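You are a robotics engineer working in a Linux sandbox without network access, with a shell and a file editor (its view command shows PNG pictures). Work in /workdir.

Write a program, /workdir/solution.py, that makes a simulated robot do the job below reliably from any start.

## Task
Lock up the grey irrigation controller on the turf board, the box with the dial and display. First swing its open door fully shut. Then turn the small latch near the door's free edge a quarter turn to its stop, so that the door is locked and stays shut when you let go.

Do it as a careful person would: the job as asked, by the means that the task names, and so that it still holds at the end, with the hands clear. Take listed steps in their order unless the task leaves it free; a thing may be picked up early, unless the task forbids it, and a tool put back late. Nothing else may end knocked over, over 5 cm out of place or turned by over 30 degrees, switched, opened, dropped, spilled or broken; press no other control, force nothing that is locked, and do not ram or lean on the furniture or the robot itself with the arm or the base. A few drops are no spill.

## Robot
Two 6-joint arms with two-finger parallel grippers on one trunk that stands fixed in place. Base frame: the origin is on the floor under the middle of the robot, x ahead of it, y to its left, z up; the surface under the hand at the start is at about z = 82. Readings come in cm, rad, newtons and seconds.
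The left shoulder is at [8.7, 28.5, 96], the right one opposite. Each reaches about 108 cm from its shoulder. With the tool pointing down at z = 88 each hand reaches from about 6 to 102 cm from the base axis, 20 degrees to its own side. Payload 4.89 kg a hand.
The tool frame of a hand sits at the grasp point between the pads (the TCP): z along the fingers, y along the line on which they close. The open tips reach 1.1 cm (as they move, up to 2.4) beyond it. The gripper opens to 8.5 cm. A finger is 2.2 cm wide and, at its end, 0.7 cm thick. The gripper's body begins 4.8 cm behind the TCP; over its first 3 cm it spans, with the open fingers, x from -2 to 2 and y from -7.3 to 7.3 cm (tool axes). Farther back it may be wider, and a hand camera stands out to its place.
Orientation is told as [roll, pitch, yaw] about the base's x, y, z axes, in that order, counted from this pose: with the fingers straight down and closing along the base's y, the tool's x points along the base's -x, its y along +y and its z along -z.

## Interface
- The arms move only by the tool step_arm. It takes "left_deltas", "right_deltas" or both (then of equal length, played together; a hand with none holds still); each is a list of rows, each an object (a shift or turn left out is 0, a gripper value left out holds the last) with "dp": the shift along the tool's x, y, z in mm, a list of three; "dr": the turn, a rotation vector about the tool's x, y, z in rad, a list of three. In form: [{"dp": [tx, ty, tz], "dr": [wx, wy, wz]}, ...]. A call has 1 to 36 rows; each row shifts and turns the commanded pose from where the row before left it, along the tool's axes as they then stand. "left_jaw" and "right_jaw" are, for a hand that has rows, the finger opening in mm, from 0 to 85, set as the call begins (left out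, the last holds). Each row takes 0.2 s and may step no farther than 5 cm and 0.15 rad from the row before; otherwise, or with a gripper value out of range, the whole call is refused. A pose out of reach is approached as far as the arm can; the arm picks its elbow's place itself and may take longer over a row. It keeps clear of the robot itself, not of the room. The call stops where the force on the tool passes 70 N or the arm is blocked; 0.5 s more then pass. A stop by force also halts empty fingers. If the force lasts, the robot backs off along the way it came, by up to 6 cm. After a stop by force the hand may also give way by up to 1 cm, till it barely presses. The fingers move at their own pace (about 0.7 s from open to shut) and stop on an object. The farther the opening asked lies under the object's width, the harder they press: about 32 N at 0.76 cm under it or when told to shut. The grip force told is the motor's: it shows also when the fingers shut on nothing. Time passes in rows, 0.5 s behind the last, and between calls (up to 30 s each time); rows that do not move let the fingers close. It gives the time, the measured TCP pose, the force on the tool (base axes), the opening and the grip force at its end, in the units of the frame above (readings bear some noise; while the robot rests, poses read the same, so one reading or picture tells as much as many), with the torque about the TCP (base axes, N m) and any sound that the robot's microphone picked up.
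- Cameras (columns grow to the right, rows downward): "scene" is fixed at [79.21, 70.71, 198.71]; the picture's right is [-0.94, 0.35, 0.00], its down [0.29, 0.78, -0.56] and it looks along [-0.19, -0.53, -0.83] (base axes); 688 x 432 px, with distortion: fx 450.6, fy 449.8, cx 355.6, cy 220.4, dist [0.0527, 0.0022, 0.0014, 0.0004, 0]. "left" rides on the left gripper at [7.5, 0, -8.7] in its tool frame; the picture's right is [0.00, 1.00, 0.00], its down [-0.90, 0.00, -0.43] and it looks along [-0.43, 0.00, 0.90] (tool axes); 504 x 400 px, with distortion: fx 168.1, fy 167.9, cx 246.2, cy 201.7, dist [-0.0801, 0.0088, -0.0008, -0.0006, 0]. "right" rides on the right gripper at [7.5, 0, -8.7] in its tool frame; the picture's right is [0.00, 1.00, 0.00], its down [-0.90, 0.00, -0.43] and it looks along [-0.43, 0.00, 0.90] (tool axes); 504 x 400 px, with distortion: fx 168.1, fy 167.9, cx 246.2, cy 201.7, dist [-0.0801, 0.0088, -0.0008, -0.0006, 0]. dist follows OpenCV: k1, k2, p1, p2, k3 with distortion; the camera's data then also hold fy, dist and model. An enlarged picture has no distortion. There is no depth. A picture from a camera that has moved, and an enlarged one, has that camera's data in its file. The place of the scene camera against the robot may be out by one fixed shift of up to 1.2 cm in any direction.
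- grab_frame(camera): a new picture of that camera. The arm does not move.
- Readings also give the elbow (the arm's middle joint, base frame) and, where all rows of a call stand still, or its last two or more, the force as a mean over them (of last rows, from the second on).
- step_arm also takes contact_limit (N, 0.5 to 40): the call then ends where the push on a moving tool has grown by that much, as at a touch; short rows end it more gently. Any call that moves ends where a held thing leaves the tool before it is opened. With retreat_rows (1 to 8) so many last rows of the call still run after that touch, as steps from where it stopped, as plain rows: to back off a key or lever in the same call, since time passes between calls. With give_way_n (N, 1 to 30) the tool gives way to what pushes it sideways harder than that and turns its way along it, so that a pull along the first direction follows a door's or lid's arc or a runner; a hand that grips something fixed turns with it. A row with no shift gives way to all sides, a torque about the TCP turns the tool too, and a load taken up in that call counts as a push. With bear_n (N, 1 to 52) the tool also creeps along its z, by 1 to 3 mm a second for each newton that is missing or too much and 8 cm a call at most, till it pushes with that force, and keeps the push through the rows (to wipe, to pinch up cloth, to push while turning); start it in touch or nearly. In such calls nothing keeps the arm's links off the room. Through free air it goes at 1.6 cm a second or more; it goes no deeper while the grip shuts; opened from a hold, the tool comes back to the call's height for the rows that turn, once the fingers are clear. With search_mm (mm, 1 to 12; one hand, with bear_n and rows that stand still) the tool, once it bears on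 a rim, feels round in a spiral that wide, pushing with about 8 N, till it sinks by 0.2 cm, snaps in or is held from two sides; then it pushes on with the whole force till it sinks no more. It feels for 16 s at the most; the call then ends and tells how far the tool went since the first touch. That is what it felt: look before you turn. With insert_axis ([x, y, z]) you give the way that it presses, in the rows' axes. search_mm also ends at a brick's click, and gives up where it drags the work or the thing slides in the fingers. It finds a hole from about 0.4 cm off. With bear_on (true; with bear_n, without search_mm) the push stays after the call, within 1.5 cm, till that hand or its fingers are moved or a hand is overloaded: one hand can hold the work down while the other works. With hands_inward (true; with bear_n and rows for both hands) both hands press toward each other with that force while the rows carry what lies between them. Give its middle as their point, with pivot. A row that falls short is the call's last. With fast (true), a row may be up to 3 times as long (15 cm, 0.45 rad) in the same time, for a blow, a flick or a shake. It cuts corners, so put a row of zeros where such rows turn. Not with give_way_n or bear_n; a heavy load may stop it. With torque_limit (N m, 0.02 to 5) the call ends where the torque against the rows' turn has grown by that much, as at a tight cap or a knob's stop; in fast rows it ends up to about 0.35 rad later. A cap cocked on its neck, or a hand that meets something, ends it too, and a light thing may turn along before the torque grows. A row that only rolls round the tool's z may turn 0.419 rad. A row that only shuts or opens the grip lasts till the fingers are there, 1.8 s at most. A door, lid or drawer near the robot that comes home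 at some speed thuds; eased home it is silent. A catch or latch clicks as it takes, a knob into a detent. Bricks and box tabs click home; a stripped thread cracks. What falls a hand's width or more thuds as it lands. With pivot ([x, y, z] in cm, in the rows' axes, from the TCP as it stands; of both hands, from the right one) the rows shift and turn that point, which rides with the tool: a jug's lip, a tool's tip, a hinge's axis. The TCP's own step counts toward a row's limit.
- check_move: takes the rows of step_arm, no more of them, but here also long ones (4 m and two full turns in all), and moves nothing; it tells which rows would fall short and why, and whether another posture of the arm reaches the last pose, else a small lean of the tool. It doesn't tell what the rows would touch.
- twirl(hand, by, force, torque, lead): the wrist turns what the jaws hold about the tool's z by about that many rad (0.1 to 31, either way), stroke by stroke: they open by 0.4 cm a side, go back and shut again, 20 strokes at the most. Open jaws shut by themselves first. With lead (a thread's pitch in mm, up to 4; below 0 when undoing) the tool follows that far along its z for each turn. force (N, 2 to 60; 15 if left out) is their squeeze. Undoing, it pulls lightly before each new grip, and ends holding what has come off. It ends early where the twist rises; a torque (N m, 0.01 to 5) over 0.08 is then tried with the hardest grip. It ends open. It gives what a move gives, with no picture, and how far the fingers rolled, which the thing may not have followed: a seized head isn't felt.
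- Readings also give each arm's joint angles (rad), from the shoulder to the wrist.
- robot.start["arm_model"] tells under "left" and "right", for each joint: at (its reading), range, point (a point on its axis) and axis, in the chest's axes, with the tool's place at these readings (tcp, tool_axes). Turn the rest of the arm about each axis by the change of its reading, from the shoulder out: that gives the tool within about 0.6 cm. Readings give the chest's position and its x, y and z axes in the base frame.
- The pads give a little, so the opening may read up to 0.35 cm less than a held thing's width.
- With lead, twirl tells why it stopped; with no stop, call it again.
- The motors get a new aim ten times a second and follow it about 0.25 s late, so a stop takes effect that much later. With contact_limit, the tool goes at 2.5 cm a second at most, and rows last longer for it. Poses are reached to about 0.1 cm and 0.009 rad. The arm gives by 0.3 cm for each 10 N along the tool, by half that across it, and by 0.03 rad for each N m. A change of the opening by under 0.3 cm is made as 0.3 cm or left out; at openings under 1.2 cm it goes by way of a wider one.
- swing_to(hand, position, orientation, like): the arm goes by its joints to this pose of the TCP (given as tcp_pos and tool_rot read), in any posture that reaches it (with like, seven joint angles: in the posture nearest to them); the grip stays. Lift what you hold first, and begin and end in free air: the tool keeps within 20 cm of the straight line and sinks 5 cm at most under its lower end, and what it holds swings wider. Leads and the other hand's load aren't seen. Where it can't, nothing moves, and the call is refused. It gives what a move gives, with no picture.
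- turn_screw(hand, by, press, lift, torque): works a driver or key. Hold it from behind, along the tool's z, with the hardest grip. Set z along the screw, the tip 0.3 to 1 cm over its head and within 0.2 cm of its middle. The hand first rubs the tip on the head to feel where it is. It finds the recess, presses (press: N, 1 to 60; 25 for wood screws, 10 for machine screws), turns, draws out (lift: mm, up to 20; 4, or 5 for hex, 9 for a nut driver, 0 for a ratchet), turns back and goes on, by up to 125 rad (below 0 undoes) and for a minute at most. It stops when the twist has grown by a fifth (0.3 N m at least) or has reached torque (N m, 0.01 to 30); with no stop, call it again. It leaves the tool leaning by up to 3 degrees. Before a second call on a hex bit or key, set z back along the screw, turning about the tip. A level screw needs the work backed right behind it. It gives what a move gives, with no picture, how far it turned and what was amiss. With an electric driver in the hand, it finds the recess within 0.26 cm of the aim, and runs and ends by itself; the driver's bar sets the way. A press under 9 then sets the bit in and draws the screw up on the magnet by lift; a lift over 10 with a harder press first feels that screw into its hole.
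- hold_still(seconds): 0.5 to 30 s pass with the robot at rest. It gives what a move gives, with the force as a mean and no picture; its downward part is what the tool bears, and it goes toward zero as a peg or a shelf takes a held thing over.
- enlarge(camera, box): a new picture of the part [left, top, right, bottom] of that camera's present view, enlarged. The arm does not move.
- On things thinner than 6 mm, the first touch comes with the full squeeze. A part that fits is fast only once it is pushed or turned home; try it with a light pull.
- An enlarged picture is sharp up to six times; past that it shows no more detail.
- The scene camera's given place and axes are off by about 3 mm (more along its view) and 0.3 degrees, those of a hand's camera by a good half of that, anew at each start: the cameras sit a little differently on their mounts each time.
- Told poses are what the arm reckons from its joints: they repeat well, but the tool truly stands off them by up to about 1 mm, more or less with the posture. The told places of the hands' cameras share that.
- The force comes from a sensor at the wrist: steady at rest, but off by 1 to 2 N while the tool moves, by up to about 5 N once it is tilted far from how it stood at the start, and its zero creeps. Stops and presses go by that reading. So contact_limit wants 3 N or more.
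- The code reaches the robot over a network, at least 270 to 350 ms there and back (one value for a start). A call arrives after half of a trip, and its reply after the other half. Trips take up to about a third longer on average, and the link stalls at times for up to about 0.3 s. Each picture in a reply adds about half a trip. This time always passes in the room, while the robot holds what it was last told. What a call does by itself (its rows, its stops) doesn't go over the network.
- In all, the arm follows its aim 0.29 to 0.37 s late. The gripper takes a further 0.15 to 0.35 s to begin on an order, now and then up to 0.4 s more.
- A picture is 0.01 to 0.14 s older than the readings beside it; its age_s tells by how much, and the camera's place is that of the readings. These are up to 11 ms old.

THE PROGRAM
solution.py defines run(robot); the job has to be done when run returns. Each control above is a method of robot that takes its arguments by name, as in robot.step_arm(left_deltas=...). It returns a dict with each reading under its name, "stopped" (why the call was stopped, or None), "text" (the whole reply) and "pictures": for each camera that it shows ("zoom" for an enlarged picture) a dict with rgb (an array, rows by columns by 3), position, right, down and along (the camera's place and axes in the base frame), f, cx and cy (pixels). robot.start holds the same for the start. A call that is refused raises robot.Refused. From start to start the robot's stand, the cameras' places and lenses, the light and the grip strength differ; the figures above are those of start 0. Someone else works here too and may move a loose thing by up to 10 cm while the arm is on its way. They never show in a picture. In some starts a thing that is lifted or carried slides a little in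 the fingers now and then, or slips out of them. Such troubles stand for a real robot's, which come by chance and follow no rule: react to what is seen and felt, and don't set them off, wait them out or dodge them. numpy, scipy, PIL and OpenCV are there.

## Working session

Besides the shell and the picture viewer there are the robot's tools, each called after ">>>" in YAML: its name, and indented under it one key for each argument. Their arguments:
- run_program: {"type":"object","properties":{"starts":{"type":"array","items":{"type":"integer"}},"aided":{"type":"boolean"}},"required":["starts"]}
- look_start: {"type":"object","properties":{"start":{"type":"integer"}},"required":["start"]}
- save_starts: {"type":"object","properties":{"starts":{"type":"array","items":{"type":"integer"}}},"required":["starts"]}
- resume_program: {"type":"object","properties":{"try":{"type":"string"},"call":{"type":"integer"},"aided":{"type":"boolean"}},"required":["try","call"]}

Start 0 reads:
t: 0.0
left_tcp_pos: [33.25, 33.83, 139.75]
left_tool_rot: [0.0, 0.002, 0.0]
left_ft_force: [0.0, 0.0, 0.0]
left_moment: [0.0, 0.0, 0.0]
left_finger_gap: 8.53
left_grasp_force: 0.1
left_joint angles: [-0.201, -0.307, 0.0, 1.101, 0.794, 1.571, -0.199]
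left_elbow: [-6.51, 38.81, 136.5]
right_tcp_pos: [38.58, 4.01, 136.82]
right_tool_rot: [0.0, 0.0, 0.0]
right_ft_force: [0.0, 0.0, 0.0]
right_moment: [0.0, 0.0, 0.0]
right_finger_gap: 8.53
right_grasp_force: 0.0
right_joint angles: [0.716, 0.354, 0.0, 0.52, 0.873, 1.571, 0.714]
right_elbow: [16.7, -31.81, 135.92]
chest position: [-0.02, -0.02, 95.99]
chest axes: [[1.0, -0.0002, 0.0], [0.0002, 1.0, 0.0], [0.0, 0.0, 1.0]]
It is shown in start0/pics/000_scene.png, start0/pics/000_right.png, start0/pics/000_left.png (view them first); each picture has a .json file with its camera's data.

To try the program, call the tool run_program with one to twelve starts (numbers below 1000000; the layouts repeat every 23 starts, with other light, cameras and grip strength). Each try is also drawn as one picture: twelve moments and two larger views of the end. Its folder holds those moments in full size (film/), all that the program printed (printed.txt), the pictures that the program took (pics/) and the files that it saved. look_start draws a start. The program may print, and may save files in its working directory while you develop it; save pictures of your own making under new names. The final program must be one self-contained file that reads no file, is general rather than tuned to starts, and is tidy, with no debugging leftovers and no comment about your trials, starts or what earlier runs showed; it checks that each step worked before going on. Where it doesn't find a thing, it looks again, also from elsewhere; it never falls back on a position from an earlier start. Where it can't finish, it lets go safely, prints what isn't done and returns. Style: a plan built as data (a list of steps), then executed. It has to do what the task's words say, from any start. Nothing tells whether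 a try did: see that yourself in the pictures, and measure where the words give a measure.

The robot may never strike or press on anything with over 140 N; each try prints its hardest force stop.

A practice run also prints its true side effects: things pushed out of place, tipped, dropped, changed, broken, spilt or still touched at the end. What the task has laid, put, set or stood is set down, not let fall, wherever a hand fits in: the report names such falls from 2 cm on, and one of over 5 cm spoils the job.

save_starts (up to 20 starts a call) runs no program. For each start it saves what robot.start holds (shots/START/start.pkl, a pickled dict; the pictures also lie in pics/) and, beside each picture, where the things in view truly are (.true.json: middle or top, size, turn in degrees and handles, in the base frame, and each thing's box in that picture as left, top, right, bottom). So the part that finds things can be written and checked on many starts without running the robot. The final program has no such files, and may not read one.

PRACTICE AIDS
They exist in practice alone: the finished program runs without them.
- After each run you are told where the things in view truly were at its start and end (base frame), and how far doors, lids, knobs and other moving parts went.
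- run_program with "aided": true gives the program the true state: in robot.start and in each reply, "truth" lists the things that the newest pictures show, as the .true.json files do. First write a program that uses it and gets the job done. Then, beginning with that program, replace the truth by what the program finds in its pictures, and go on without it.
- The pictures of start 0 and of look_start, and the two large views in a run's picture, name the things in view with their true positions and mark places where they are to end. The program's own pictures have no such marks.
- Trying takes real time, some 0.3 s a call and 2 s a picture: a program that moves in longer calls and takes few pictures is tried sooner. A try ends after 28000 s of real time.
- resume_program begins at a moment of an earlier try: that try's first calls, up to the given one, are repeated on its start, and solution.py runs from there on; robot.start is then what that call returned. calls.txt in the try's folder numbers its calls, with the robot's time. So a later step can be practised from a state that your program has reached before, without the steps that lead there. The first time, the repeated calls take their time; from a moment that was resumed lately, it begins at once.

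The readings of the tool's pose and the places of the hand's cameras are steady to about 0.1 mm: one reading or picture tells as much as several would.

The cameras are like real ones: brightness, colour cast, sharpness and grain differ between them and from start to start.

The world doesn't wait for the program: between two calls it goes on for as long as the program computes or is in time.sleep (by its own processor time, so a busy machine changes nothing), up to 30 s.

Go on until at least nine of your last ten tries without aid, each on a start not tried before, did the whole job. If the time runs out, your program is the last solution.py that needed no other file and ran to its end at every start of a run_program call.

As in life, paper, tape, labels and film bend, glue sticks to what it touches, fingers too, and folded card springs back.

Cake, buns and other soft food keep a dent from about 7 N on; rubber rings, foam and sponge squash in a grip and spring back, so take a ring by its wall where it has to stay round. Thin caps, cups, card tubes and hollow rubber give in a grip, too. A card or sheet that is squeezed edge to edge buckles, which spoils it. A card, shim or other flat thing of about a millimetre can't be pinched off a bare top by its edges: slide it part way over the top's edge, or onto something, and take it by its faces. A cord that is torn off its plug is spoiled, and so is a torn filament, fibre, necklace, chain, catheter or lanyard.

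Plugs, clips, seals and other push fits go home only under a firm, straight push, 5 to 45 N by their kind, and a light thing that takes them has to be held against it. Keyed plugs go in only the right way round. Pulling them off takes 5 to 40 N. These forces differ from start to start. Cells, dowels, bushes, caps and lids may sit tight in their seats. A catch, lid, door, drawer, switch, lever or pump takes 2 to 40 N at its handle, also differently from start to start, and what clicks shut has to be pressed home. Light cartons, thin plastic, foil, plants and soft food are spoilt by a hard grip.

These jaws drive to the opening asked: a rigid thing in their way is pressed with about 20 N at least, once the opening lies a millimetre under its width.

```bash
cd /workdir; ls -R . | head -50; cat start0/pics/*.json
```

```text
.:
pics
start0

./pics:

./start0:
pics

./start0/pics:
000_left.json
000_left.png
000_right.json
000_right.png
000_scene.json
000_scene.png
{"position": [25.87, 33.92, 148.55], "right": [-0.0025, 1.0, -0.0], "down": [0.9029, 0.0022, 0.4298], "along": [0.4298, 0.0011, -0.9029], "f": 168.1, "cx": 246.2, "cy": 201.7, "fy": 167.9, "dist": [-0.0801, 0.0088, -0.0008, -0.0006, 0], "model": "radial", "age_s": 0.047}{"position": [31.11, 4.04, 145.63], "right": [-0.0021, 1.0, 0.0005], "down": [0.9028, 0.0016, 0.43], "along": [0.43, 0.0014, -0.9028], "f": 168.1, "cx": 246.2, "cy": 201.7, "fy": 167.9, "dist": [-0.0801, 0.0088, -0.0008, -0.0006, 0], "model": "radial", "age_s": 0.043}{"position": [79.21, 70.71, 198.71], "right": [-0.9382, 0.346, 0.0], "down": [0.2866, 0.7771, -0.5603], "along": [-0.1939, -0.5257, -0.8283], "f": 450.6, "cx": 355.6, "cy": 220.4, "fy": 449.8, "dist": [0.0527, 0.0022, 0.0014, 0.0004, 0], "model": "radial", "age_s": 0.07}
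```

View /workdir/start0/pics/000_scene.png

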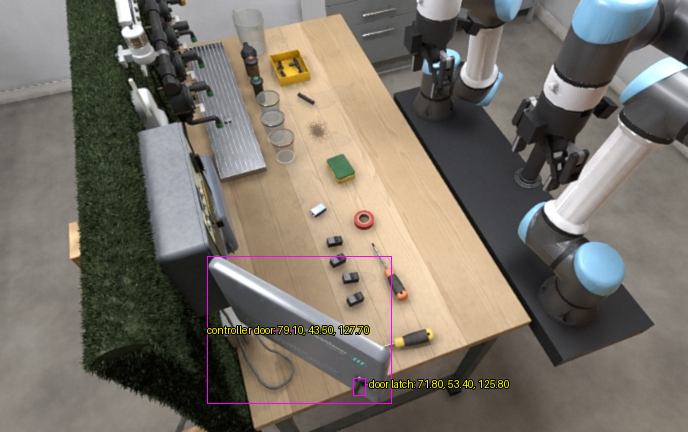

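View /workdir/start0/pics/000_right.png

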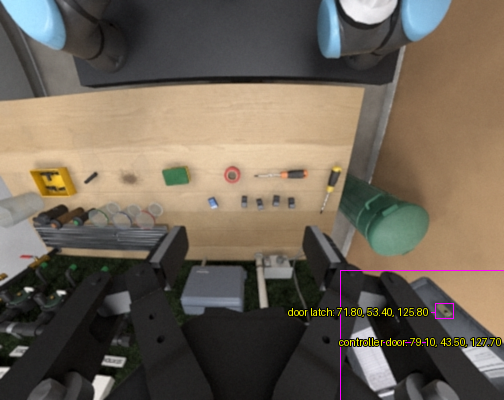

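View /workdir/start0/pics/000_left.png

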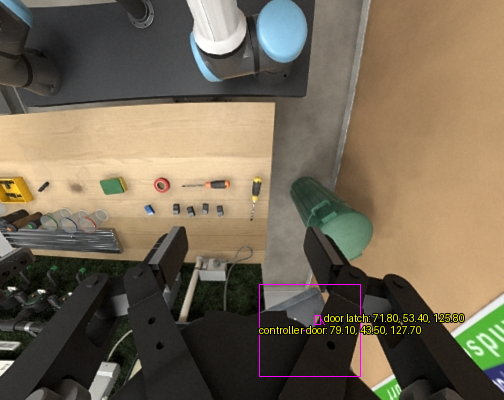

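>>> save_starts:
  starts: [0,1,2,3,4,5,6,7,8,9,10,11,12,13,14,15,16,17,18,19]

```text
shots/0: start.pkl, pics/000_scene.true.json, pics/000_right.true.json, pics/000_left.true.json
shots/1: start.pkl, pics/000_scene.true.json, pics/000_right.true.json, pics/000_left.true.json
shots/2: start.pkl, pics/000_scene.true.json, pics/000_right.true.json, pics/000_left.true.json
shots/3: start.pkl, pics/000_scene.true.json, pics/000_right.true.json, pics/000_left.true.json
shots/4: start.pkl, pics/000_scene.true.json, pics/000_right.true.json, pics/000_left.true.json
shots/5: start.pkl, pics/000_scene.true.json, pics/000_right.true.json, pics/000_left.true.json
shots/6: start.pkl, pics/000_scene.true.json, pics/000_right.true.json, pics/000_left.true.json
shots/7: start.pkl, pics/000_scene.true.json, pics/000_right.true.json, pics/000_left.true.json
shots/8: start.pkl, pics/000_scene.true.json, pics/000_right.true.json, pics/000_left.true.json
shots/9: start.pkl, pics/000_scene.true.json, pics/000_right.true.json, pics/000_left.true.json
shots/10: start.pkl, pics/000_scene.true.json, pics/000_right.true.json, pics/000_left.true.json
shots/11: start.pkl, pics/000_scene.true.json, pics/000_right.true.json, pics/000_left.true.json
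shots/12: start.pkl, pics/000_scene.true.json, pics/000_right.true.json, pics/000_left.true.json
shots/13: start.pkl, pics/000_scene.true.json, pics/000_right.true.json, pics/000_left.true.json
shots/14: start.pkl, pics/000_scene.true.json, pics/000_right.true.json, pics/000_left.true.json
shots/15: start.pkl, pics/000_scene.true.json, pics/000_right.true.json, pics/000_left.true.json
shots/16: start.pkl, pics/000_scene.true.json, pics/000_right.true.json, pics/000_left.true.json
shots/17: start.pkl, pics/000_scene.true.json, pics/000_right.true.json, pics/000_left.true.json
shots/18: start.pkl, pics/000_scene.true.json, pics/000_right.true.json, pics/000_left.true.json
shots/19: start.pkl, pics/000_scene.true.json, pics/000_right.true.json, pics/000_left.true.json
```

>>> save_starts:
  starts: [20,21,22,23,24,25,26,27,28,29,30,31,32,33,34,35,36,37,38,39]

```text
shots/20: start.pkl, pics/000_scene.true.json, pics/000_right.true.json, pics/000_left.true.json
shots/21: start.pkl, pics/000_scene.true.json, pics/000_right.true.json, pics/000_left.true.json
shots/22: start.pkl, pics/000_scene.true.json, pics/000_right.true.json, pics/000_left.true.json
shots/23: start.pkl, pics/000_scene.true.json, pics/000_right.true.json, pics/000_left.true.json
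shots/24: start.pkl, pics/000_scene.true.json, pics/000_right.true.json, pics/000_left.true.json
shots/25: start.pkl, pics/000_scene.true.json, pics/000_right.true.json, pics/000_left.true.json
shots/26: start.pkl, pics/000_scene.true.json, pics/000_right.true.json, pics/000_left.true.json
shots/27: start.pkl, pics/000_scene.true.json, pics/000_right.true.json, pics/000_left.true.json
shots/28: start.pkl, pics/000_scene.true.json, pics/000_right.true.json, pics/000_left.true.json
shots/29: start.pkl, pics/000_scene.true.json, pics/000_right.true.json, pics/000_left.true.json
shots/30: start.pkl, pics/000_scene.true.json, pics/000_right.true.json, pics/000_left.true.json
shots/31: start.pkl, pics/000_scene.true.json, pics/000_right.true.json, pics/000_left.true.json
shots/32: start.pkl, pics/000_scene.true.json, pics/000_right.true.json, pics/000_left.true.json
shots/33: start.pkl, pics/000_scene.true.json, pics/000_right.true.json, pics/000_left.true.json
shots/34: start.pkl, pics/000_scene.true.json, pics/000_right.true.json, pics/000_left.true.json
shots/35: start.pkl, pics/000_scene.true.json, pics/000_right.true.json, pics/000_left.true.json
shots/36: start.pkl, pics/000_scene.true.json, pics/000_right.true.json, pics/000_left.true.json
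shots/37: start.pkl, pics/000_scene.true.json, pics/000_right.true.json, pics/000_left.true.json
shots/38: start.pkl, pics/000_scene.true.json, pics/000_right.true.json, pics/000_left.true.json
shots/39: start.pkl, pics/000_scene.true.json, pics/000_right.true.json, pics/000_left.true.json
```

```bash
cd /workdir; ls shots/0 shots/0/pics; cat shots/0/pics/000_scene.true.json; echo; python -c "
import pickle
d=pickle.load(open('shots/0/start.pkl','rb'))
for k,v in d.items():
    if k=='pictures':
        for c,p in v.items(): print(c,{a:(b if a!='rgb' else b.shape) for a,b in p.items()})
    else: print(k,repr(v))
"; nproc; free -g; python -V; pip list 2>/dev/null
```

```text
shots/0:
pics
start.pkl

shots/0/pics:
000_left.json
000_left.png
000_left.true.json
000_right.json
000_right.png
000_right.true.json
000_scene.json
000_scene.png
000_scene.true.json
{"time_s": 0.0, "things": [{"name": "controller door", "centre": [79.1, 43.5, 127.7], "handles": [[69.0, 55.2, 121.0]], "moves": "turns", "axis": [0.0, 0.0, -1.0], "pivot": [87.6, 31.0, 128.0], "now": 140.3, "shut_open": [0.0, 165.0], "box": [207, 256, 391, 403]}, {"name": "door latch", "centre": [71.8, 53.4, 125.8], "handles": [[72.8, 54.2, 125.8]], "moves": "turns", "axis": [0.77, 0.64, 0.0], "pivot": [71.7, 53.3, 125.8], "now": 0.0, "shut_open": [90.0, 0.0], "box": [353, 378, 365, 395]}]}
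stopped None
text 't: 0.0\nleft_tcp_pos: [33.25, 33.83, 139.75]\nleft_tool_rot: [0.0, 0.002, 0.0]\nleft_ft_force: [0.0, 0.0, 0.0]\nleft_moment: [0.0, 0.0, 0.0]\nleft_finger_gap: 8.53\nleft_grasp_force: 0.1\nleft_joint angles: [-0.201, -0.307, 0.0, 1.101, 0.794, 1.571, -0.199]\nleft_elbow: [-6.51, 38.81, 136.5]\nright_tcp_pos: [38.58, 4.01, 136.82]\nright_tool_rot: [0.0, 0.0, 0.0]\nright_ft_force: [0.0, 0.0, 0.0]\nright_moment: [0.0, 0.0, 0.0]\nright_finger_gap: 8.53\nright_grasp_force: 0.0\nright_joint angles: [0.716, 0.354, 0.0, 0.52, 0.873, 1.571, 0.714]\nright_elbow: [16.7, -31.81, 135.92]\nchest position: [-0.02, -0.02, 95.99]\nchest axes: [[1.0, -0.0002, 0.0], [0.0002, 1.0, 0.0], [0.0, 0.0, 1.0]]'
t 0.0
left_tcp_pos [33.25, 33.83, 139.75]
left_tool_rot [0.0, 0.002, 0.0]
left_ft_force [0.0, 0.0, 0.0]
left_moment [0.0, 0.0, 0.0]
left_finger_gap 8.53
left_grasp_force 0.1
left_joint angles [-0.201, -0.307, 0.0, 1.101, 0.794, 1.571, -0.199]
left_elbow [-6.51, 38.81, 136.5]
right_tcp_pos [38.58, 4.01, 136.82]
right_tool_rot [0.0, 0.0, 0.0]
right_ft_force [0.0, 0.0, 0.0]
right_moment [0.0, 0.0, 0.0]
right_finger_gap 8.53
right_grasp_force 0.0
right_joint angles [0.716, 0.354, 0.0, 0.52, 0.873, 1.571, 0.714]
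right_elbow [16.7, -31.81, 135.92]
chest position [-0.02, -0.02, 95.99]
chest axes [[1.0, -0.0002, 0.0], [0.0002, 1.0, 0.0], [0.0, 0.0, 1.0]]
scene {'position': array([ 79.21,  70.71, 198.71]), 'right': array([-0.9382,  0.346 ,  0.    ]), 'down': array([ 0.2866,  0.7771, -0.5603]), 'along': array([-0.1939, -0.5257, -0.8283]), 'f': 450.6, 'cx': 355.6, 'cy': 220.4, 'fy': 449.8, 'dist': array([0.0527, 0.0022, 0.0014, 0.0004, 0.    ]), 'model': 'radial', 'age_s': 0.07, 'rgb': (432, 688, 3)}
right {'position': array([ 31.11,   4.04, 145.63]), 'right': array([-2.1e-03,  1.0e+00,  5.0e-04]), 'down': array([0.9028, 0.0016, 0.43  ]), 'along': array([ 0.43  ,  0.0014, -0.9028]), 'f': 168.1, 'cx': 246.2, 'cy': 201.7, 'fy': 167.9, 'dist': array([-0.0801,  0.0088, -0.0008, -0.0006,  0.    ]), 'model': 'radial', 'age_s': 0.043, 'rgb': (400, 504, 3)}
left {'position': array([ 25.87,  33.92, 148.55]), 'right': array([-0.0025,  1.    , -0.    ]), 'down': array([0.9029, 0.0022, 0.4298]), 'along': array([ 0.4298,  0.0011, -0.9029]), 'f': 168.1, 'cx': 246.2, 'cy': 201.7, 'fy': 167.9, 'dist': array([-0.0801,  0.0088, -0.0008, -0.0006,  0.    ]), 'model': 'radial', 'age_s': 0.047, 'rgb': (400, 504, 3)}
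arm_model {'left': {'at': [-0.20019, -0.3077, 0.0, 1.102, 0.79343, 1.57045, -0.19949], 'range': [[-2.96706, 2.96706], [-1.65806, 1.95477], [0.0, 0.0], [0.03491, 2.86234], [-1.15192, 4.76475], [-2.96706, 2.96706], [-3.05433, 3.05433]], 'point': [[6.0, 42.0, 0.0], [8.74, 28.48, 0.0], [8.74, 28.48, 0.0], [-6.47, 38.76, 40.5], [20.94, 44.32, 67.97], [23.46, 31.87, 67.97], [33.25, 33.85, 57.96]], 'axis': [[0.0, 0.0, -1.0], [-0.1988, 0.98, 0.0], [0.0, 0.0, 0.0], [-0.1988, 0.98, 0.0], [0.1988, -0.98, 0.0], [0.98, 0.1988, -0.001], [0.0009, 0.0005, 1.0]], 'slides': [False, False, False, False, False, False, False], 'tcp': [33.24, 33.84, 43.76], 'tool_axes': [[-1.0, -0.0007, 0.0009], [-0.0007, 1.0, -0.0005], [-0.0009, -0.0005, -1.0]]}, 'right': {'at': [0.71471, 0.35378, 0.0, 0.52011, 0.87336, 1.5701, 0.71471], 'range': [[-2.96706, 2.96706], [-1.65806, 1.95477], [0.0, 0.0], [0.03491, 2.86234], [-1.15192, 4.76475], [-2.96706, 2.96706], [-3.05433, 3.05433]], 'point': [[6.0, -42.0, 0.0], [-3.04, -31.58, 0.0], [-3.04, -31.58, 0.0], [16.66, -31.82, 39.87], [39.37, -12.12, 65.03], [31.04, -2.53, 65.03], [38.59, 4.03, 55.03]], 'axis': [[0.0, 0.0, 1.0], [-0.6554, 0.7553, 0.0], [0.0, 0.0, 0.0], [-0.6554, 0.7553, 0.0], [0.6554, -0.7553, 0.0], [-0.7553, -0.6554, 0.0004], [-0.0008, 0.0002, -1.0]], 'slides': [False, False, False, False, False, False, False], 'tcp': [38.58, 4.03, 40.82], 'tool_axes': [[-1.0, -0.0001, 0.0008], [-0.0001, 1.0, 0.0002], [-0.0008, 0.0002, -1.0]]}}
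2
               total        used        free      shared  buff/cache   available
Mem:               3           0           3           0           0           3
Swap:              0           0           0
Python 3.13.15
```

```bash
cd /workdir; cat > tabulate.py <<'E'
import pickle,json,numpy as np,sys
for s in range(40):
    d=pickle.load(open(f'shots/{s}/start.pkl','rb'))
    T={}
    for c in ['left','right','scene']:
        for t in json.load(open(f'shots/{s}/pics/000_{c}.true.json'))['things']: T[t['name']]=t
    print(s,'cam',d['pictures']['scene']['position'],d['pictures']['scene']['along'],d['pictures']['scene']['f'],'L',d['left_tcp_pos'],'R',d['right_tcp_pos'],d['chest position'])
    for n,t in T.items(): print('    ',{k:v for k,v in t.items() if k not in('moves',)})
E
python tabulate.py
python -c "
from PIL import Image
for k in range(4):
    W=Image.new('RGB',(688*3,432*2))
    for i in range(6):
        W.paste(Image.open(f'shots/{k*6+i}/pics/000_scene.png'),(688*(i%3),432*(i//3)))
    W.save(f'pics/m{k}.png')
import cv2,scipy,numpy;print(cv2.__version__,scipy.__version__,numpy.__version__)
"
```

```text
0 cam [ 79.21  70.71 198.71] [-0.1939 -0.5257 -0.8283] 450.6 L [33.25, 33.83, 139.75] R [38.58, 4.01, 136.82] [-0.02, -0.02, 95.99]
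     {'name': 'controller door', 'centre': [79.1, 43.5, 127.7], 'handles': [[69.0, 55.2, 121.0]], 'axis': [0.0, 0.0, -1.0], 'pivot': [87.6, 31.0, 128.0], 'now': 140.3, 'shut_open': [0.0, 165.0], 'box': [207, 256, 391, 403]}
     {'name': 'door latch', 'centre': [71.8, 53.4, 125.8], 'handles': [[72.8, 54.2, 125.8]], 'axis': [0.77, 0.64, 0.0], 'pivot': [71.7, 53.3, 125.8], 'now': 0.0, 'shut_open': [90.0, 0.0], 'box': [353, 378, 365, 395]}
1 cam [ 75.81  82.13 183.92] [-0.2049 -0.7016 -0.6825] 492.8 L [32.0, 34.92, 141.51] R [38.7, -2.87, 136.82] [0.01, 0.01, 96.02]
     {'name': 'controller door', 'centre': [79.1, 38.6, 127.7], 'handles': [[69.0, 50.2, 121.0]], 'axis': [0.0, 0.0, -1.0], 'pivot': [87.6, 26.0, 128.0], 'now': 140.3, 'shut_open': [0.0, 165.0], 'box': [152, 208, 347, 415]}
     {'name': 'door latch', 'centre': [71.8, 48.4, 125.8], 'handles': [[72.8, 49.2, 125.8]], 'axis': [0.77, 0.64, 0.0], 'pivot': [71.7, 48.4, 125.8], 'now': 0.0, 'shut_open': [90.0, 0.0], 'box': [304, 364, 320, 387]}
2 cam [ 58.29 -39.55 191.93] [ 0.1083  0.7447 -0.6586] 526.9 L [32.58, 34.48, 142.24] R [38.66, 3.32, 136.85] [-0.01, 0.0, 96.0]
     {'name': 'controller door', 'centre': [84.1, 43.5, 127.7], 'handles': [[74.0, 55.2, 121.0]], 'axis': [0.0, 0.0, -1.0], 'pivot': [92.6, 31.0, 128.0], 'now': 140.3, 'shut_open': [0.0, 165.0], 'box': [361, 99, 497, 250]}
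     {'name': 'door latch', 'centre': [76.8, 53.4, 125.8], 'handles': [[77.8, 54.2, 125.8]], 'axis': [0.77, 0.64, 0.0], 'pivot': [76.7, 53.3, 125.8], 'now': 0.0, 'shut_open': [90.0, 0.0], 'box': [371, 156, 379, 170]}
3 cam [ 75.98  89.21 180.39] [-0.2063 -0.7336 -0.6475] 500.5 L [29.77, 36.94, 136.84] R [38.69, 3.09, 136.82] [-0.02, -0.01, 96.0]
     {'name': 'controller door', 'centre': [79.1, 43.5, 127.7], 'handles': [[69.0, 55.2, 121.0]], 'axis': [0.0, 0.0, -1.0], 'pivot': [87.6, 31.0, 128.0], 'now': 140.3, 'shut_open': [0.0, 165.0], 'box': [148, 198, 344, 414]}
     {'name': 'door latch', 'centre': [71.8, 53.4, 125.8], 'handles': [[72.8, 54.2, 125.8]], 'axis': [0.77, 0.64, 0.0], 'pivot': [71.7, 53.3, 125.8], 'now': 0.0, 'shut_open': [90.0, 0.0], 'box': [300, 359, 317, 382]}
4 cam [ 65.29  88.08 177.46] [-0.1094 -0.7829 -0.6124] 513.5 L [32.18, 34.85, 140.95] R [38.71, -2.53, 139.52] [-0.02, -0.01, 96.0]
     {'name': 'controller door', 'centre': [79.1, 38.5, 127.7], 'handles': [[69.0, 50.2, 121.0]], 'axis': [0.0, 0.0, -1.0], 'pivot': [87.6, 26.0, 128.0], 'now': 140.3, 'shut_open': [0.0, 165.0], 'box': [115, 178, 293, 417]}
     {'name': 'door latch', 'centre': [71.8, 48.4, 125.8], 'handles': [[72.8, 49.2, 125.8]], 'axis': [0.77, 0.64, 0.0], 'pivot': [71.7, 48.3, 125.8], 'now': 0.0, 'shut_open': [90.0, 0.0], 'box': [239, 354, 260, 379]}
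5 cam [ 96.33  92.12 225.95] [-0.2525 -0.5414 -0.8019] 584.6 L [31.01, 35.97, 136.85] R [38.65, 3.83, 136.82] [0.01, 0.0, 95.99]
     {'name': 'controller door', 'centre': [84.1, 43.5, 127.7], 'handles': [[74.0, 55.2, 121.0]], 'axis': [0.0, 0.0, -1.0], 'pivot': [92.6, 31.0, 128.0], 'now': 140.3, 'shut_open': [0.0, 165.0], 'box': [226, 253, 387, 378]}
     {'name': 'door latch', 'centre': [76.8, 53.4, 125.8], 'handles': [[77.8, 54.2, 125.8]], 'axis': [0.77, 0.64, 0.0], 'pivot': [76.7, 53.3, 125.8], 'now': 0.0, 'shut_open': [90.0, 0.0], 'box': [356, 351, 367, 366]}
6 cam [ 68.57  83.66 188.62] [-0.099  -0.6764 -0.7299] 465.6 L [34.61, 32.44, 136.83] R [38.8, -0.08, 136.85] [0.01, -0.01, 95.98]
     {'name': 'controller door', 'centre': [79.1, 43.5, 127.7], 'handles': [[69.0, 55.2, 121.0]], 'axis': [0.0, 0.0, -1.0], 'pivot': [87.6, 31.0, 128.0], 'now': 140.3, 'shut_open': [0.0, 165.0], 'box': [171, 207, 333, 408]}
     {'name': 'door latch', 'centre': [71.8, 53.4, 125.8], 'handles': [[72.8, 54.2, 125.8]], 'axis': [0.77, 0.64, 0.0], 'pivot': [71.7, 53.3, 125.8], 'now': 0.0, 'shut_open': [90.0, 0.0], 'box': [291, 365, 307, 383]}
7 cam [ 38.98 -40.82 187.5 ] [ 0.3759  0.703  -0.6037] 584.6 L [35.25, 31.85, 141.6] R [38.77, 2.0, 136.83] [-0.0, -0.01, 95.99]
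     {'name': 'controller door', 'centre': [79.1, 38.5, 127.7], 'handles': [[69.0, 50.2, 121.0]], 'axis': [0.0, 0.0, -1.0], 'pivot': [87.6, 26.0, 128.0], 'now': 140.3, 'shut_open': [0.0, 165.0], 'box': [258, 107, 426, 249]}
     {'name': 'door latch', 'centre': [71.8, 48.4, 125.8], 'handles': [[72.8, 49.2, 125.8]], 'axis': [0.77, 0.64, 0.0], 'pivot': [71.7, 48.3, 125.8], 'now': 0.0, 'shut_open': [90.0, 0.0], 'box': [277, 171, 286, 186]}
8 cam [ 95.43  95.79 222.08] [-0.2373 -0.5812 -0.7784] 584.6 L [34.81, 32.07, 141.79] R [38.78, 1.26, 136.88] [0.01, -0.0, 96.0]
     {'name': 'controller door', 'centre': [84.1, 43.5, 127.7], 'handles': [[74.0, 55.2, 121.0]], 'axis': [0.0, 0.0, -1.0], 'pivot': [92.6, 31.0, 128.0], 'now': 140.3, 'shut_open': [0.0, 165.0], 'box': [229, 253, 389, 388]}
     {'name': 'door latch', 'centre': [76.8, 53.4, 125.8], 'handles': [[77.8, 54.2, 125.8]], 'axis': [0.77, 0.64, 0.0], 'pivot': [76.7, 53.3, 125.8], 'now': 0.0, 'shut_open': [90.0, 0.0], 'box': [358, 358, 369, 374]}
9 cam [ 67.8   91.87 177.11] [-0.1037 -0.7816 -0.6151] 507.1 L [34.65, 32.41, 139.62] R [38.76, 0.8, 136.86] [-0.01, 0.0, 95.98]
     {'name': 'controller door', 'centre': [79.1, 43.5, 127.7], 'handles': [[69.0, 55.2, 121.0]], 'axis': [0.0, 0.0, -1.0], 'pivot': [87.6, 31.0, 128.0], 'now': 140.3, 'shut_open': [0.0, 165.0], 'box': [134, 178, 312, 419]}
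     {'name': 'door latch', 'centre': [71.8, 53.4, 125.8], 'handles': [[72.8, 54.2, 125.8]], 'axis': [0.77, 0.64, 0.0], 'pivot': [71.7, 53.3, 125.8], 'now': 0.0, 'shut_open': [90.0, 0.0], 'box': [261, 355, 280, 380]}
10 cam [ 79.92  81.56 182.97] [-0.2361 -0.6998 -0.6742] 498.4 L [32.33, 34.7, 136.84] R [38.78, -0.64, 136.83] [-0.01, -0.0, 95.99]
     {'name': 'controller door', 'centre': [79.1, 38.5, 127.7], 'handles': [[69.0, 50.2, 121.0]], 'axis': [0.0, 0.0, -1.0], 'pivot': [87.6, 26.0, 128.0], 'now': 140.3, 'shut_open': [0.0, 165.0], 'box': [162, 209, 367, 415]}
     {'name': 'door latch', 'centre': [71.8, 48.4, 125.8], 'handles': [[72.8, 49.2, 125.8]], 'axis': [0.77, 0.64, 0.0], 'pivot': [71.7, 48.3, 125.8], 'now': 0.0, 'shut_open': [90.0, 0.0], 'box': [324, 364, 340, 388]}
11 cam [ 69.24 -42.98 188.58] [-0.0544  0.7684 -0.6376] 517.9 L [30.48, 36.32, 139.13] R [38.67, -3.24, 136.84] [-0.0, -0.02, 96.0]
     {'name': 'controller door', 'centre': [84.1, 43.5, 127.7], 'handles': [[74.0, 55.2, 121.0]], 'axis': [0.0, 0.0, -1.0], 'pivot': [92.6, 31.0, 128.0], 'now': 140.3, 'shut_open': [0.0, 165.0], 'box': [404, 97, 532, 261]}
     {'name': 'door latch', 'centre': [76.8, 53.4, 125.8], 'handles': [[77.8, 54.2, 125.8]], 'axis': [0.77, 0.64, 0.0], 'pivot': [76.7, 53.3, 125.8], 'now': 0.0, 'shut_open': [90.0, 0.0], 'box': [414, 156, 423, 169]}
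12 cam [ 86.55  88.2  175.83] [-0.3042 -0.7363 -0.6045] 524.1 L [30.63, 36.26, 136.89] R [38.76, -1.69, 136.89] [-0.02, -0.01, 96.0]
     {'name': 'controller door', 'centre': [79.1, 43.5, 127.7], 'handles': [[69.0, 55.2, 121.0]], 'axis': [0.0, 0.0, -1.0], 'pivot': [87.6, 31.0, 128.0], 'now': 140.3, 'shut_open': [0.0, 165.0], 'box': [156, 198, 396, 421]}
     {'name': 'door latch', 'centre': [71.8, 53.4, 125.8], 'handles': [[72.8, 54.2, 125.8]], 'axis': [0.77, 0.64, 0.0], 'pivot': [71.7, 53.3, 125.8], 'now': 0.0, 'shut_open': [90.0, 0.0], 'box': [346, 359, 363, 386]}
13 cam [ 87.34  67.31 195.32] [-0.2974 -0.5311 -0.7934] 485.6 L [30.89, 35.99, 140.96] R [38.78, -1.08, 136.81] [0.01, -0.0, 96.0]
     {'name': 'controller door', 'centre': [79.1, 38.5, 127.7], 'handles': [[69.0, 50.2, 121.0]], 'axis': [0.0, 0.0, -1.0], 'pivot': [87.6, 26.0, 128.0], 'now': 140.3, 'shut_open': [0.0, 165.0], 'box': [202, 266, 421, 410]}
     {'name': 'door latch', 'centre': [71.8, 48.4, 125.8], 'handles': [[72.8, 49.2, 125.8]], 'axis': [0.77, 0.64, 0.0], 'pivot': [71.7, 48.3, 125.8], 'now': 0.0, 'shut_open': [90.0, 0.0], 'box': [378, 381, 391, 401]}
14 cam [ 92.91  76.26 190.97] [-0.2869 -0.5992 -0.7474] 468.6 L [35.47, 31.37, 140.94] R [38.67, -3.2, 139.39] [-0.02, -0.0, 95.98]
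     {'name': 'controller door', 'centre': [84.1, 43.5, 127.7], 'handles': [[74.0, 55.2, 121.0]], 'axis': [0.0, 0.0, -1.0], 'pivot': [92.6, 31.0, 128.0], 'now': 140.3, 'shut_open': [0.0, 165.0], 'box': [214, 248, 426, 409]}
     {'name': 'door latch', 'centre': [76.8, 53.4, 125.8], 'handles': [[77.8, 54.2, 125.8]], 'axis': [0.77, 0.64, 0.0], 'pivot': [76.7, 53.3, 125.8], 'now': 0.0, 'shut_open': [90.0, 0.0], 'box': [382, 374, 395, 394]}
15 cam [ 83.01 100.53 218.98] [-0.1719 -0.6291 -0.7581] 584.6 L [35.12, 31.87, 140.25] R [38.76, 0.6, 136.87] [0.02, 0.01, 96.01]
     {'name': 'controller door', 'centre': [79.1, 43.5, 127.7], 'handles': [[69.0, 55.2, 121.0]], 'axis': [0.0, 0.0, -1.0], 'pivot': [87.6, 31.0, 128.0], 'now': 140.3, 'shut_open': [0.0, 165.0], 'box': [219, 233, 367, 386]}
     {'name': 'door latch', 'centre': [71.8, 53.4, 125.8], 'handles': [[72.8, 54.2, 125.8]], 'axis': [0.77, 0.64, 0.0], 'pivot': [71.7, 53.3, 125.8], 'now': 0.0, 'shut_open': [90.0, 0.0], 'box': [335, 352, 347, 368]}
16 cam [ 75.68  87.57 175.17] [-0.2032 -0.7785 -0.5939] 526.2 L [32.72, 34.39, 136.83] R [38.63, -3.49, 136.87] [-0.0, -0.01, 96.02]
     {'name': 'controller door', 'centre': [79.1, 38.5, 127.7], 'handles': [[69.0, 50.2, 121.0]], 'axis': [0.0, 0.0, -1.0], 'pivot': [87.6, 26.0, 128.0], 'now': 140.3, 'shut_open': [0.0, 165.0], 'box': [130, 183, 336, 422]}
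     {'name': 'door latch', 'centre': [71.8, 48.4, 125.8], 'handles': [[72.8, 49.2, 125.8]], 'axis': [0.77, 0.64, 0.0], 'pivot': [71.7, 48.3, 125.8], 'now': 0.0, 'shut_open': [90.0, 0.0], 'box': [287, 356, 306, 382]}
17 cam [ 91.53  80.33 187.67] [-0.2821 -0.6337 -0.7203] 489.7 L [34.66, 32.36, 141.21] R [38.76, -1.65, 136.82] [-0.02, 0.01, 96.01]
     {'name': 'controller door', 'centre': [84.1, 43.6, 127.7], 'handles': [[74.0, 55.2, 121.0]], 'axis': [0.0, 0.0, -1.0], 'pivot': [92.6, 31.0, 128.0], 'now': 140.3, 'shut_open': [0.0, 165.0], 'box': [195, 234, 413, 413]}
     {'name': 'door latch', 'centre': [76.8, 53.4, 125.8], 'handles': [[77.8, 54.2, 125.8]], 'axis': [0.77, 0.64, 0.0], 'pivot': [76.7, 53.4, 125.8], 'now': 0.0, 'shut_open': [90.0, 0.0], 'box': [368, 373, 382, 394]}
18 cam [ 64.77  87.41 179.49] [-0.1138 -0.7669 -0.6316] 509.9 L [30.81, 36.01, 142.11] R [38.73, -2.38, 136.91] [-0.01, -0.02, 96.0]
     {'name': 'controller door', 'centre': [79.1, 38.5, 127.7], 'handles': [[69.0, 50.2, 121.0]], 'axis': [0.0, 0.0, -1.0], 'pivot': [87.6, 26.0, 128.0], 'now': 140.3, 'shut_open': [0.0, 165.0], 'box': [109, 181, 288, 413]}
     {'name': 'door latch', 'centre': [71.8, 48.4, 125.8], 'handles': [[72.8, 49.2, 125.8]], 'axis': [0.77, 0.64, 0.0], 'pivot': [71.7, 48.3, 125.8], 'now': 0.0, 'shut_open': [90.0, 0.0], 'box': [235, 353, 254, 377]}
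19 cam [ 91.1   79.21 188.75] [-0.2703 -0.6248 -0.7325] 483.5 L [35.93, 30.98, 142.16] R [38.68, 3.13, 136.83] [-0.0, 0.01, 96.0]
     {'name': 'controller door', 'centre': [84.1, 43.5, 127.7], 'handles': [[74.0, 55.2, 121.0]], 'axis': [0.0, 0.0, -1.0], 'pivot': [92.6, 31.0, 128.0], 'now': 140.3, 'shut_open': [0.0, 165.0], 'box': [200, 233, 413, 411]}
     {'name': 'door latch', 'centre': [76.8, 53.4, 125.8], 'handles': [[77.8, 54.2, 125.8]], 'axis': [0.77, 0.64, 0.0], 'pivot': [76.7, 53.3, 125.8], 'now': 0.0, 'shut_open': [90.0, 0.0], 'box': [368, 372, 382, 392]}
20 cam [ 86.35  84.64 184.63] [-0.2321 -0.6844 -0.6912] 489.7 L [35.96, 30.83, 140.57] R [38.58, 4.0, 136.8] [0.0, 0.0, 96.03]
     {'name': 'controller door', 'centre': [84.1, 43.5, 127.7], 'handles': [[74.0, 55.2, 121.0]], 'axis': [0.0, 0.0, -1.0], 'pivot': [92.6, 31.0, 128.0], 'now': 140.3, 'shut_open': [0.0, 165.0], 'box': [174, 213, 379, 412]}
     {'name': 'door latch', 'centre': [76.8, 53.4, 125.8], 'handles': [[77.8, 54.2, 125.8]], 'axis': [0.77, 0.64, 0.0], 'pivot': [76.7, 53.3, 125.8], 'now': 0.0, 'shut_open': [90.0, 0.0], 'box': [336, 364, 352, 387]}
21 cam [ 14.68  37.38 204.15] [ 0.6271 -0.1454 -0.7653] 584.6 L [31.36, 35.53, 136.88] R [38.7, 2.73, 136.87] [-0.01, -0.01, 96.01]
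     {'name': 'controller door', 'centre': [84.1, 43.6, 127.7], 'handles': [[74.0, 55.2, 121.0]], 'axis': [0.0, 0.0, -1.0], 'pivot': [92.6, 31.0, 128.0], 'now': 140.3, 'shut_open': [0.0, 165.0], 'box': [138, 112, 299, 305]}
     {'name': 'door latch', 'centre': [76.8, 53.4, 125.8], 'handles': [[77.8, 54.2, 125.8]], 'axis': [0.77, 0.64, 0.0], 'pivot': [76.7, 53.4, 125.8], 'now': 0.0, 'shut_open': [90.0, 0.0], 'box': [174, 256, 188, 271]}
22 cam [ 80.65  87.78 184.87] [-0.2121 -0.6979 -0.6841] 497.2 L [31.44, 35.53, 141.77] R [38.74, -1.67, 140.13] [0.01, -0.0, 96.0]
     {'name': 'controller door', 'centre': [84.1, 43.5, 127.7], 'handles': [[74.0, 55.2, 121.0]], 'axis': [0.0, 0.0, -1.0], 'pivot': [92.6, 31.0, 128.0], 'now': 140.3, 'shut_open': [0.0, 165.0], 'box': [140, 211, 335, 414]}
     {'name': 'door latch', 'centre': [76.8, 53.4, 125.8], 'handles': [[77.8, 54.2, 125.8]], 'axis': [0.77, 0.64, 0.0], 'pivot': [76.7, 53.3, 125.8], 'now': 0.0, 'shut_open': [90.0, 0.0], 'box': [292, 365, 309, 387]}
23 cam [ 85.47  86.5  179.05] [-0.2821 -0.7162 -0.6383] 508.1 L [31.88, 35.11, 136.84] R [38.89, -0.35, 136.83] [0.01, -0.01, 95.99]
     {'name': 'controller door', 'centre': [79.1, 43.5, 127.7], 'handles': [[69.0, 55.2, 121.0]], 'axis': [0.0, 0.0, -1.0], 'pivot': [87.6, 31.0, 128.0], 'now': 140.3, 'shut_open': [0.0, 165.0], 'box': [173, 203, 399, 412]}
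     {'name': 'door latch', 'centre': [71.8, 53.4, 125.8], 'handles': [[72.8, 54.2, 125.8]], 'axis': [0.77, 0.64, 0.0], 'pivot': [71.7, 53.3, 125.8], 'now': 0.0, 'shut_open': [90.0, 0.0], 'box': [352, 357, 367, 381]}
24 cam [ 48.94 -38.88 192.79] [ 0.2609  0.6802 -0.685 ] 511.7 L [35.01, 31.98, 140.12] R [38.77, 0.03, 136.82] [-0.01, 0.0, 96.0]
     {'name': 'controller door', 'centre': [79.1, 38.6, 127.7], 'handles': [[69.0, 50.2, 121.0]], 'axis': [0.0, 0.0, -1.0], 'pivot': [87.6, 26.0, 128.0], 'now': 140.3, 'shut_open': [0.0, 165.0], 'box': [286, 100, 428, 236]}
     {'name': 'door latch', 'centre': [71.8, 48.4, 125.8], 'handles': [[72.8, 49.2, 125.8]], 'axis': [0.77, 0.64, 0.0], 'pivot': [71.7, 48.4, 125.8], 'now': 0.0, 'shut_open': [90.0, 0.0], 'box': [301, 156, 310, 170]}
25 cam [ 75.3  -49.2  175.04] [-0.1298  0.8476 -0.5145] 537.4 L [35.43, 31.54, 139.3] R [38.77, 0.85, 136.89] [0.01, -0.0, 96.0]
     {'name': 'controller door', 'centre': [84.1, 43.6, 127.7], 'handles': [[74.0, 55.2, 121.0]], 'axis': [0.0, 0.0, -1.0], 'pivot': [92.6, 31.0, 128.0], 'now': 140.3, 'shut_open': [0.0, 165.0], 'box': [416, 108, 544, 276]}
     {'name': 'door latch', 'centre': [76.8, 53.4, 125.8], 'handles': [[77.8, 54.2, 125.8]], 'axis': [0.77, 0.64, 0.0], 'pivot': [76.7, 53.4, 125.8], 'now': 0.0, 'shut_open': [90.0, 0.0], 'box': [426, 170, 435, 183]}
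26 cam [ 81.94  80.09 189.38] [-0.2478 -0.6262 -0.7392] 475.6 L [30.35, 36.47, 139.44] R [38.73, -1.92, 136.8] [-0.01, 0.01, 95.98]
     {'name': 'controller door', 'centre': [79.1, 43.5, 127.7], 'handles': [[69.0, 55.2, 121.0]], 'axis': [0.0, 0.0, -1.0], 'pivot': [87.6, 31.0, 128.0], 'now': 140.3, 'shut_open': [0.0, 165.0], 'box': [185, 236, 387, 412]}
     {'name': 'door latch', 'centre': [71.8, 53.4, 125.8], 'handles': [[72.8, 54.2, 125.8]], 'axis': [0.77, 0.64, 0.0], 'pivot': [71.7, 53.3, 125.8], 'now': 0.0, 'shut_open': [90.0, 0.0], 'box': [346, 373, 360, 394]}
27 cam [ 87.36  79.9  180.7 ] [-0.3005 -0.6935 -0.6547] 509.9 L [34.13, 32.95, 140.02] R [38.72, -2.65, 136.87] [-0.0, 0.0, 96.0]
     {'name': 'controller door', 'centre': [79.1, 38.5, 127.7], 'handles': [[69.0, 50.2, 121.0]], 'axis': [0.0, 0.0, -1.0], 'pivot': [87.6, 26.0, 128.0], 'now': 140.3, 'shut_open': [0.0, 165.0], 'box': [176, 210, 408, 415]}
     {'name': 'door latch', 'centre': [71.8, 48.4, 125.8], 'handles': [[72.8, 49.2, 125.8]], 'axis': [0.77, 0.64, 0.0], 'pivot': [71.7, 48.3, 125.8], 'now': 0.0, 'shut_open': [90.0, 0.0], 'box': [360, 363, 375, 387]}
28 cam [ 48.23 -49.91 228.19] [ 0.2199  0.6131 -0.7588] 584.6 L [33.99, 33.07, 136.83] R [38.77, 1.57, 136.77] [0.01, -0.01, 96.02]
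     {'name': 'controller door', 'centre': [84.1, 43.5, 127.7], 'handles': [[74.0, 55.2, 121.0]], 'axis': [0.0, 0.0, -1.0], 'pivot': [92.6, 31.0, 128.0], 'now': 140.3, 'shut_open': [0.0, 165.0], 'box': [304, 117, 422, 230]}
     {'name': 'door latch', 'centre': [76.8, 53.4, 125.8], 'handles': [[77.8, 54.2, 125.8]], 'axis': [0.77, 0.64, 0.0], 'pivot': [76.7, 53.3, 125.8], 'now': 0.0, 'shut_open': [90.0, 0.0], 'box': [317, 161, 324, 172]}
29 cam [ 52.22 -45.57 181.43] [ 0.2298  0.8131 -0.5348] 584.6 L [32.29, 34.73, 136.86] R [38.7, 2.78, 136.85] [0.02, 0.01, 96.0]
     {'name': 'controller door', 'centre': [79.1, 43.6, 127.7], 'handles': [[69.0, 55.2, 121.0]], 'axis': [0.0, 0.0, -1.0], 'pivot': [87.6, 31.0, 128.0], 'now': 140.3, 'shut_open': [0.0, 165.0], 'box': [294, 115, 441, 270]}
     {'name': 'door latch', 'centre': [71.8, 53.4, 125.8], 'handles': [[72.8, 54.2, 125.8]], 'axis': [0.77, 0.64, 0.0], 'pivot': [71.7, 53.4, 125.8], 'now': 0.0, 'shut_open': [90.0, 0.0], 'box': [307, 179, 317, 194]}
30 cam [ 13.04  35.61 200.27] [ 0.6402 -0.1806 -0.7467] 584.6 L [33.46, 33.55, 136.86] R [38.76, 1.52, 136.81] [0.0, -0.02, 96.0]
     {'name': 'controller door', 'centre': [79.1, 38.5, 127.7], 'handles': [[69.0, 50.2, 121.0]], 'axis': [0.0, 0.0, -1.0], 'pivot': [87.6, 26.0, 128.0], 'now': 140.3, 'shut_open': [0.0, 165.0], 'box': [134, 129, 299, 336]}
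     {'name': 'door latch', 'centre': [71.8, 48.4, 125.8], 'handles': [[72.8, 49.2, 125.8]], 'axis': [0.77, 0.64, 0.0], 'pivot': [71.7, 48.3, 125.8], 'now': 0.0, 'shut_open': [90.0, 0.0], 'box': [172, 283, 187, 301]}
31 cam [ 72.15  86.05 190.19] [-0.1339 -0.6725 -0.7279] 481.8 L [30.15, 36.67, 136.8] R [38.74, -1.78, 136.81] [0.01, -0.0, 96.0]
     {'name': 'controller door', 'centre': [84.1, 43.5, 127.7], 'handles': [[74.0, 55.2, 121.0]], 'axis': [0.0, 0.0, -1.0], 'pivot': [92.6, 31.0, 128.0], 'now': 140.3, 'shut_open': [0.0, 165.0], 'box': [137, 214, 310, 412]}
     {'name': 'door latch', 'centre': [76.8, 53.4, 125.8], 'handles': [[77.8, 54.2, 125.8]], 'axis': [0.77, 0.64, 0.0], 'pivot': [76.7, 53.3, 125.8], 'now': 0.0, 'shut_open': [90.0, 0.0], 'box': [265, 368, 282, 388]}
32 cam [ 87.37  67.65 197.97] [-0.2694 -0.5001 -0.823 ] 468.9 L [31.79, 35.19, 136.87] R [38.73, -0.97, 136.84] [-0.01, 0.01, 96.01]
     {'name': 'controller door', 'centre': [79.1, 43.5, 127.7], 'handles': [[69.0, 55.2, 121.0]], 'axis': [0.0, 0.0, -1.0], 'pivot': [87.6, 31.0, 128.0], 'now': 140.3, 'shut_open': [0.0, 165.0], 'box': [228, 267, 439, 402]}
     {'name': 'door latch', 'centre': [71.8, 53.4, 125.8], 'handles': [[72.8, 54.2, 125.8]], 'axis': [0.77, 0.64, 0.0], 'pivot': [71.7, 53.3, 125.8], 'now': 0.0, 'shut_open': [90.0, 0.0], 'box': [395, 378, 408, 396]}
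33 cam [ 80.52  70.92 195.11] [-0.2327 -0.5677 -0.7897] 471.5 L [30.91, 36.05, 136.84] R [38.64, -3.66, 139.74] [0.01, -0.01, 95.99]
     {'name': 'controller door', 'centre': [79.1, 38.5, 127.7], 'handles': [[69.0, 50.2, 121.0]], 'axis': [0.0, 0.0, -1.0], 'pivot': [87.6, 26.0, 128.0], 'now': 140.3, 'shut_open': [0.0, 165.0], 'box': [189, 244, 387, 403]}
     {'name': 'door latch', 'centre': [71.8, 48.4, 125.8], 'handles': [[72.8, 49.2, 125.8]], 'axis': [0.77, 0.64, 0.0], 'pivot': [71.7, 48.3, 125.8], 'now': 0.0, 'shut_open': [90.0, 0.0], 'box': [348, 373, 360, 391]}
34 cam [ 62.81 -40.63 191.71] [ 0.0532  0.7531 -0.6558] 529.5 L [31.0, 35.8, 136.88] R [38.7, 2.6, 139.04] [-0.02, 0.0, 95.98]
     {'name': 'controller door', 'centre': [84.1, 43.5, 127.7], 'handles': [[74.0, 55.2, 121.0]], 'axis': [0.0, 0.0, -1.0], 'pivot': [92.6, 31.0, 128.0], 'now': 140.3, 'shut_open': [0.0, 165.0], 'box': [370, 101, 502, 257]}
     {'name': 'door latch', 'centre': [76.8, 53.4, 125.8], 'handles': [[77.8, 54.2, 125.8]], 'axis': [0.77, 0.64, 0.0], 'pivot': [76.7, 53.3, 125.8], 'now': 0.0, 'shut_open': [90.0, 0.0], 'box': [379, 158, 388, 171]}
35 cam [ 73.38  92.01 175.5 ] [-0.1553 -0.7848 -0.6   ] 514.6 L [34.6, 32.45, 136.88] R [38.66, 2.9, 136.87] [0.01, -0.01, 95.99]
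     {'name': 'controller door', 'centre': [79.1, 43.6, 127.7], 'handles': [[69.0, 55.2, 121.0]], 'axis': [0.0, 0.0, -1.0], 'pivot': [87.6, 31.0, 128.0], 'now': 140.3, 'shut_open': [0.0, 165.0], 'box': [146, 180, 338, 418]}
     {'name': 'door latch', 'centre': [71.8, 53.4, 125.8], 'handles': [[72.8, 54.2, 125.8]], 'axis': [0.77, 0.64, 0.0], 'pivot': [71.7, 53.4, 125.8], 'now': 0.0, 'shut_open': [90.0, 0.0], 'box': [289, 354, 308, 379]}
36 cam [ 62.63  87.89 177.66] [-0.0767 -0.7862 -0.6132] 509.9 L [32.89, 34.21, 139.81] R [38.52, -3.95, 136.86] [0.02, 0.0, 95.99]
     {'name': 'controller door', 'centre': [79.1, 38.6, 127.7], 'handles': [[69.0, 50.2, 121.0]], 'axis': [0.0, 0.0, -1.0], 'pivot': [87.6, 26.0, 128.0], 'now': 140.3, 'shut_open': [0.0, 165.0], 'box': [115, 174, 283, 414]}
     {'name': 'door latch', 'centre': [71.8, 48.4, 125.8], 'handles': [[72.8, 49.2, 125.8]], 'axis': [0.77, 0.64, 0.0], 'pivot': [71.7, 48.4, 125.8], 'now': 0.0, 'shut_open': [90.0, 0.0], 'box': [229, 351, 249, 375]}
37 cam [ 95.18  71.17 195.32] [-0.3113 -0.5287 -0.7896] 488.5 L [31.67, 35.26, 136.85] R [38.83, 0.18, 136.75] [-0.01, -0.01, 96.0]
     {'name': 'controller door', 'centre': [84.1, 43.6, 127.7], 'handles': [[74.0, 55.2, 121.0]], 'axis': [0.0, 0.0, -1.0], 'pivot': [92.6, 31.0, 128.0], 'now': 140.3, 'shut_open': [0.0, 165.0], 'box': [219, 266, 443, 406]}
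     {'name': 'door latch', 'centre': [76.8, 53.4, 125.8], 'handles': [[77.8, 54.2, 125.8]], 'axis': [0.77, 0.64, 0.0], 'pivot': [76.7, 53.4, 125.8], 'now': 0.0, 'shut_open': [90.0, 0.0], 'box': [397, 378, 410, 397]}
38 cam [ 63.33  92.31 177.02] [-0.064  -0.7892 -0.6108] 506.1 L [34.3, 32.73, 140.13] R [38.82, 0.05, 136.74] [-0.02, -0.0, 96.0]
     {'name': 'controller door', 'centre': [79.1, 43.6, 127.7], 'handles': [[69.0, 55.2, 121.0]], 'axis': [0.0, 0.0, -1.0], 'pivot': [87.6, 31.0, 128.0], 'now': 140.3, 'shut_open': [0.0, 165.0], 'box': [133, 173, 296, 411]}
     {'name': 'door latch', 'centre': [71.8, 53.4, 125.8], 'handles': [[72.8, 54.2, 125.8]], 'axis': [0.77, 0.64, 0.0], 'pivot': [71.7, 53.4, 125.8], 'now': 0.0, 'shut_open': [90.0, 0.0], 'box': [244, 348, 264, 371]}
39 cam [ 80.13  73.69 190.95] [-0.2038 -0.6191 -0.7584] 466.9 L [35.87, 30.95, 136.81] R [38.67, -2.77, 136.88] [-0.01, 0.0, 96.02]
     {'name': 'controller door', 'centre': [79.1, 38.5, 127.7], 'handles': [[69.0, 50.2, 121.0]], 'axis': [0.0, 0.0, -1.0], 'pivot': [87.6, 26.0, 128.0], 'now': 140.3, 'shut_open': [0.0, 165.0], 'box': [195, 230, 387, 408]}
     {'name': 'door latch', 'centre': [71.8, 48.4, 125.8], 'handles': [[72.8, 49.2, 125.8]], 'axis': [0.77, 0.64, 0.0], 'pivot': [71.7, 48.3, 125.8], 'now': 0.0, 'shut_open': [90.0, 0.0], 'box': [346, 372, 360, 392]}
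4.12.0 1.16.1 2.3.5
```

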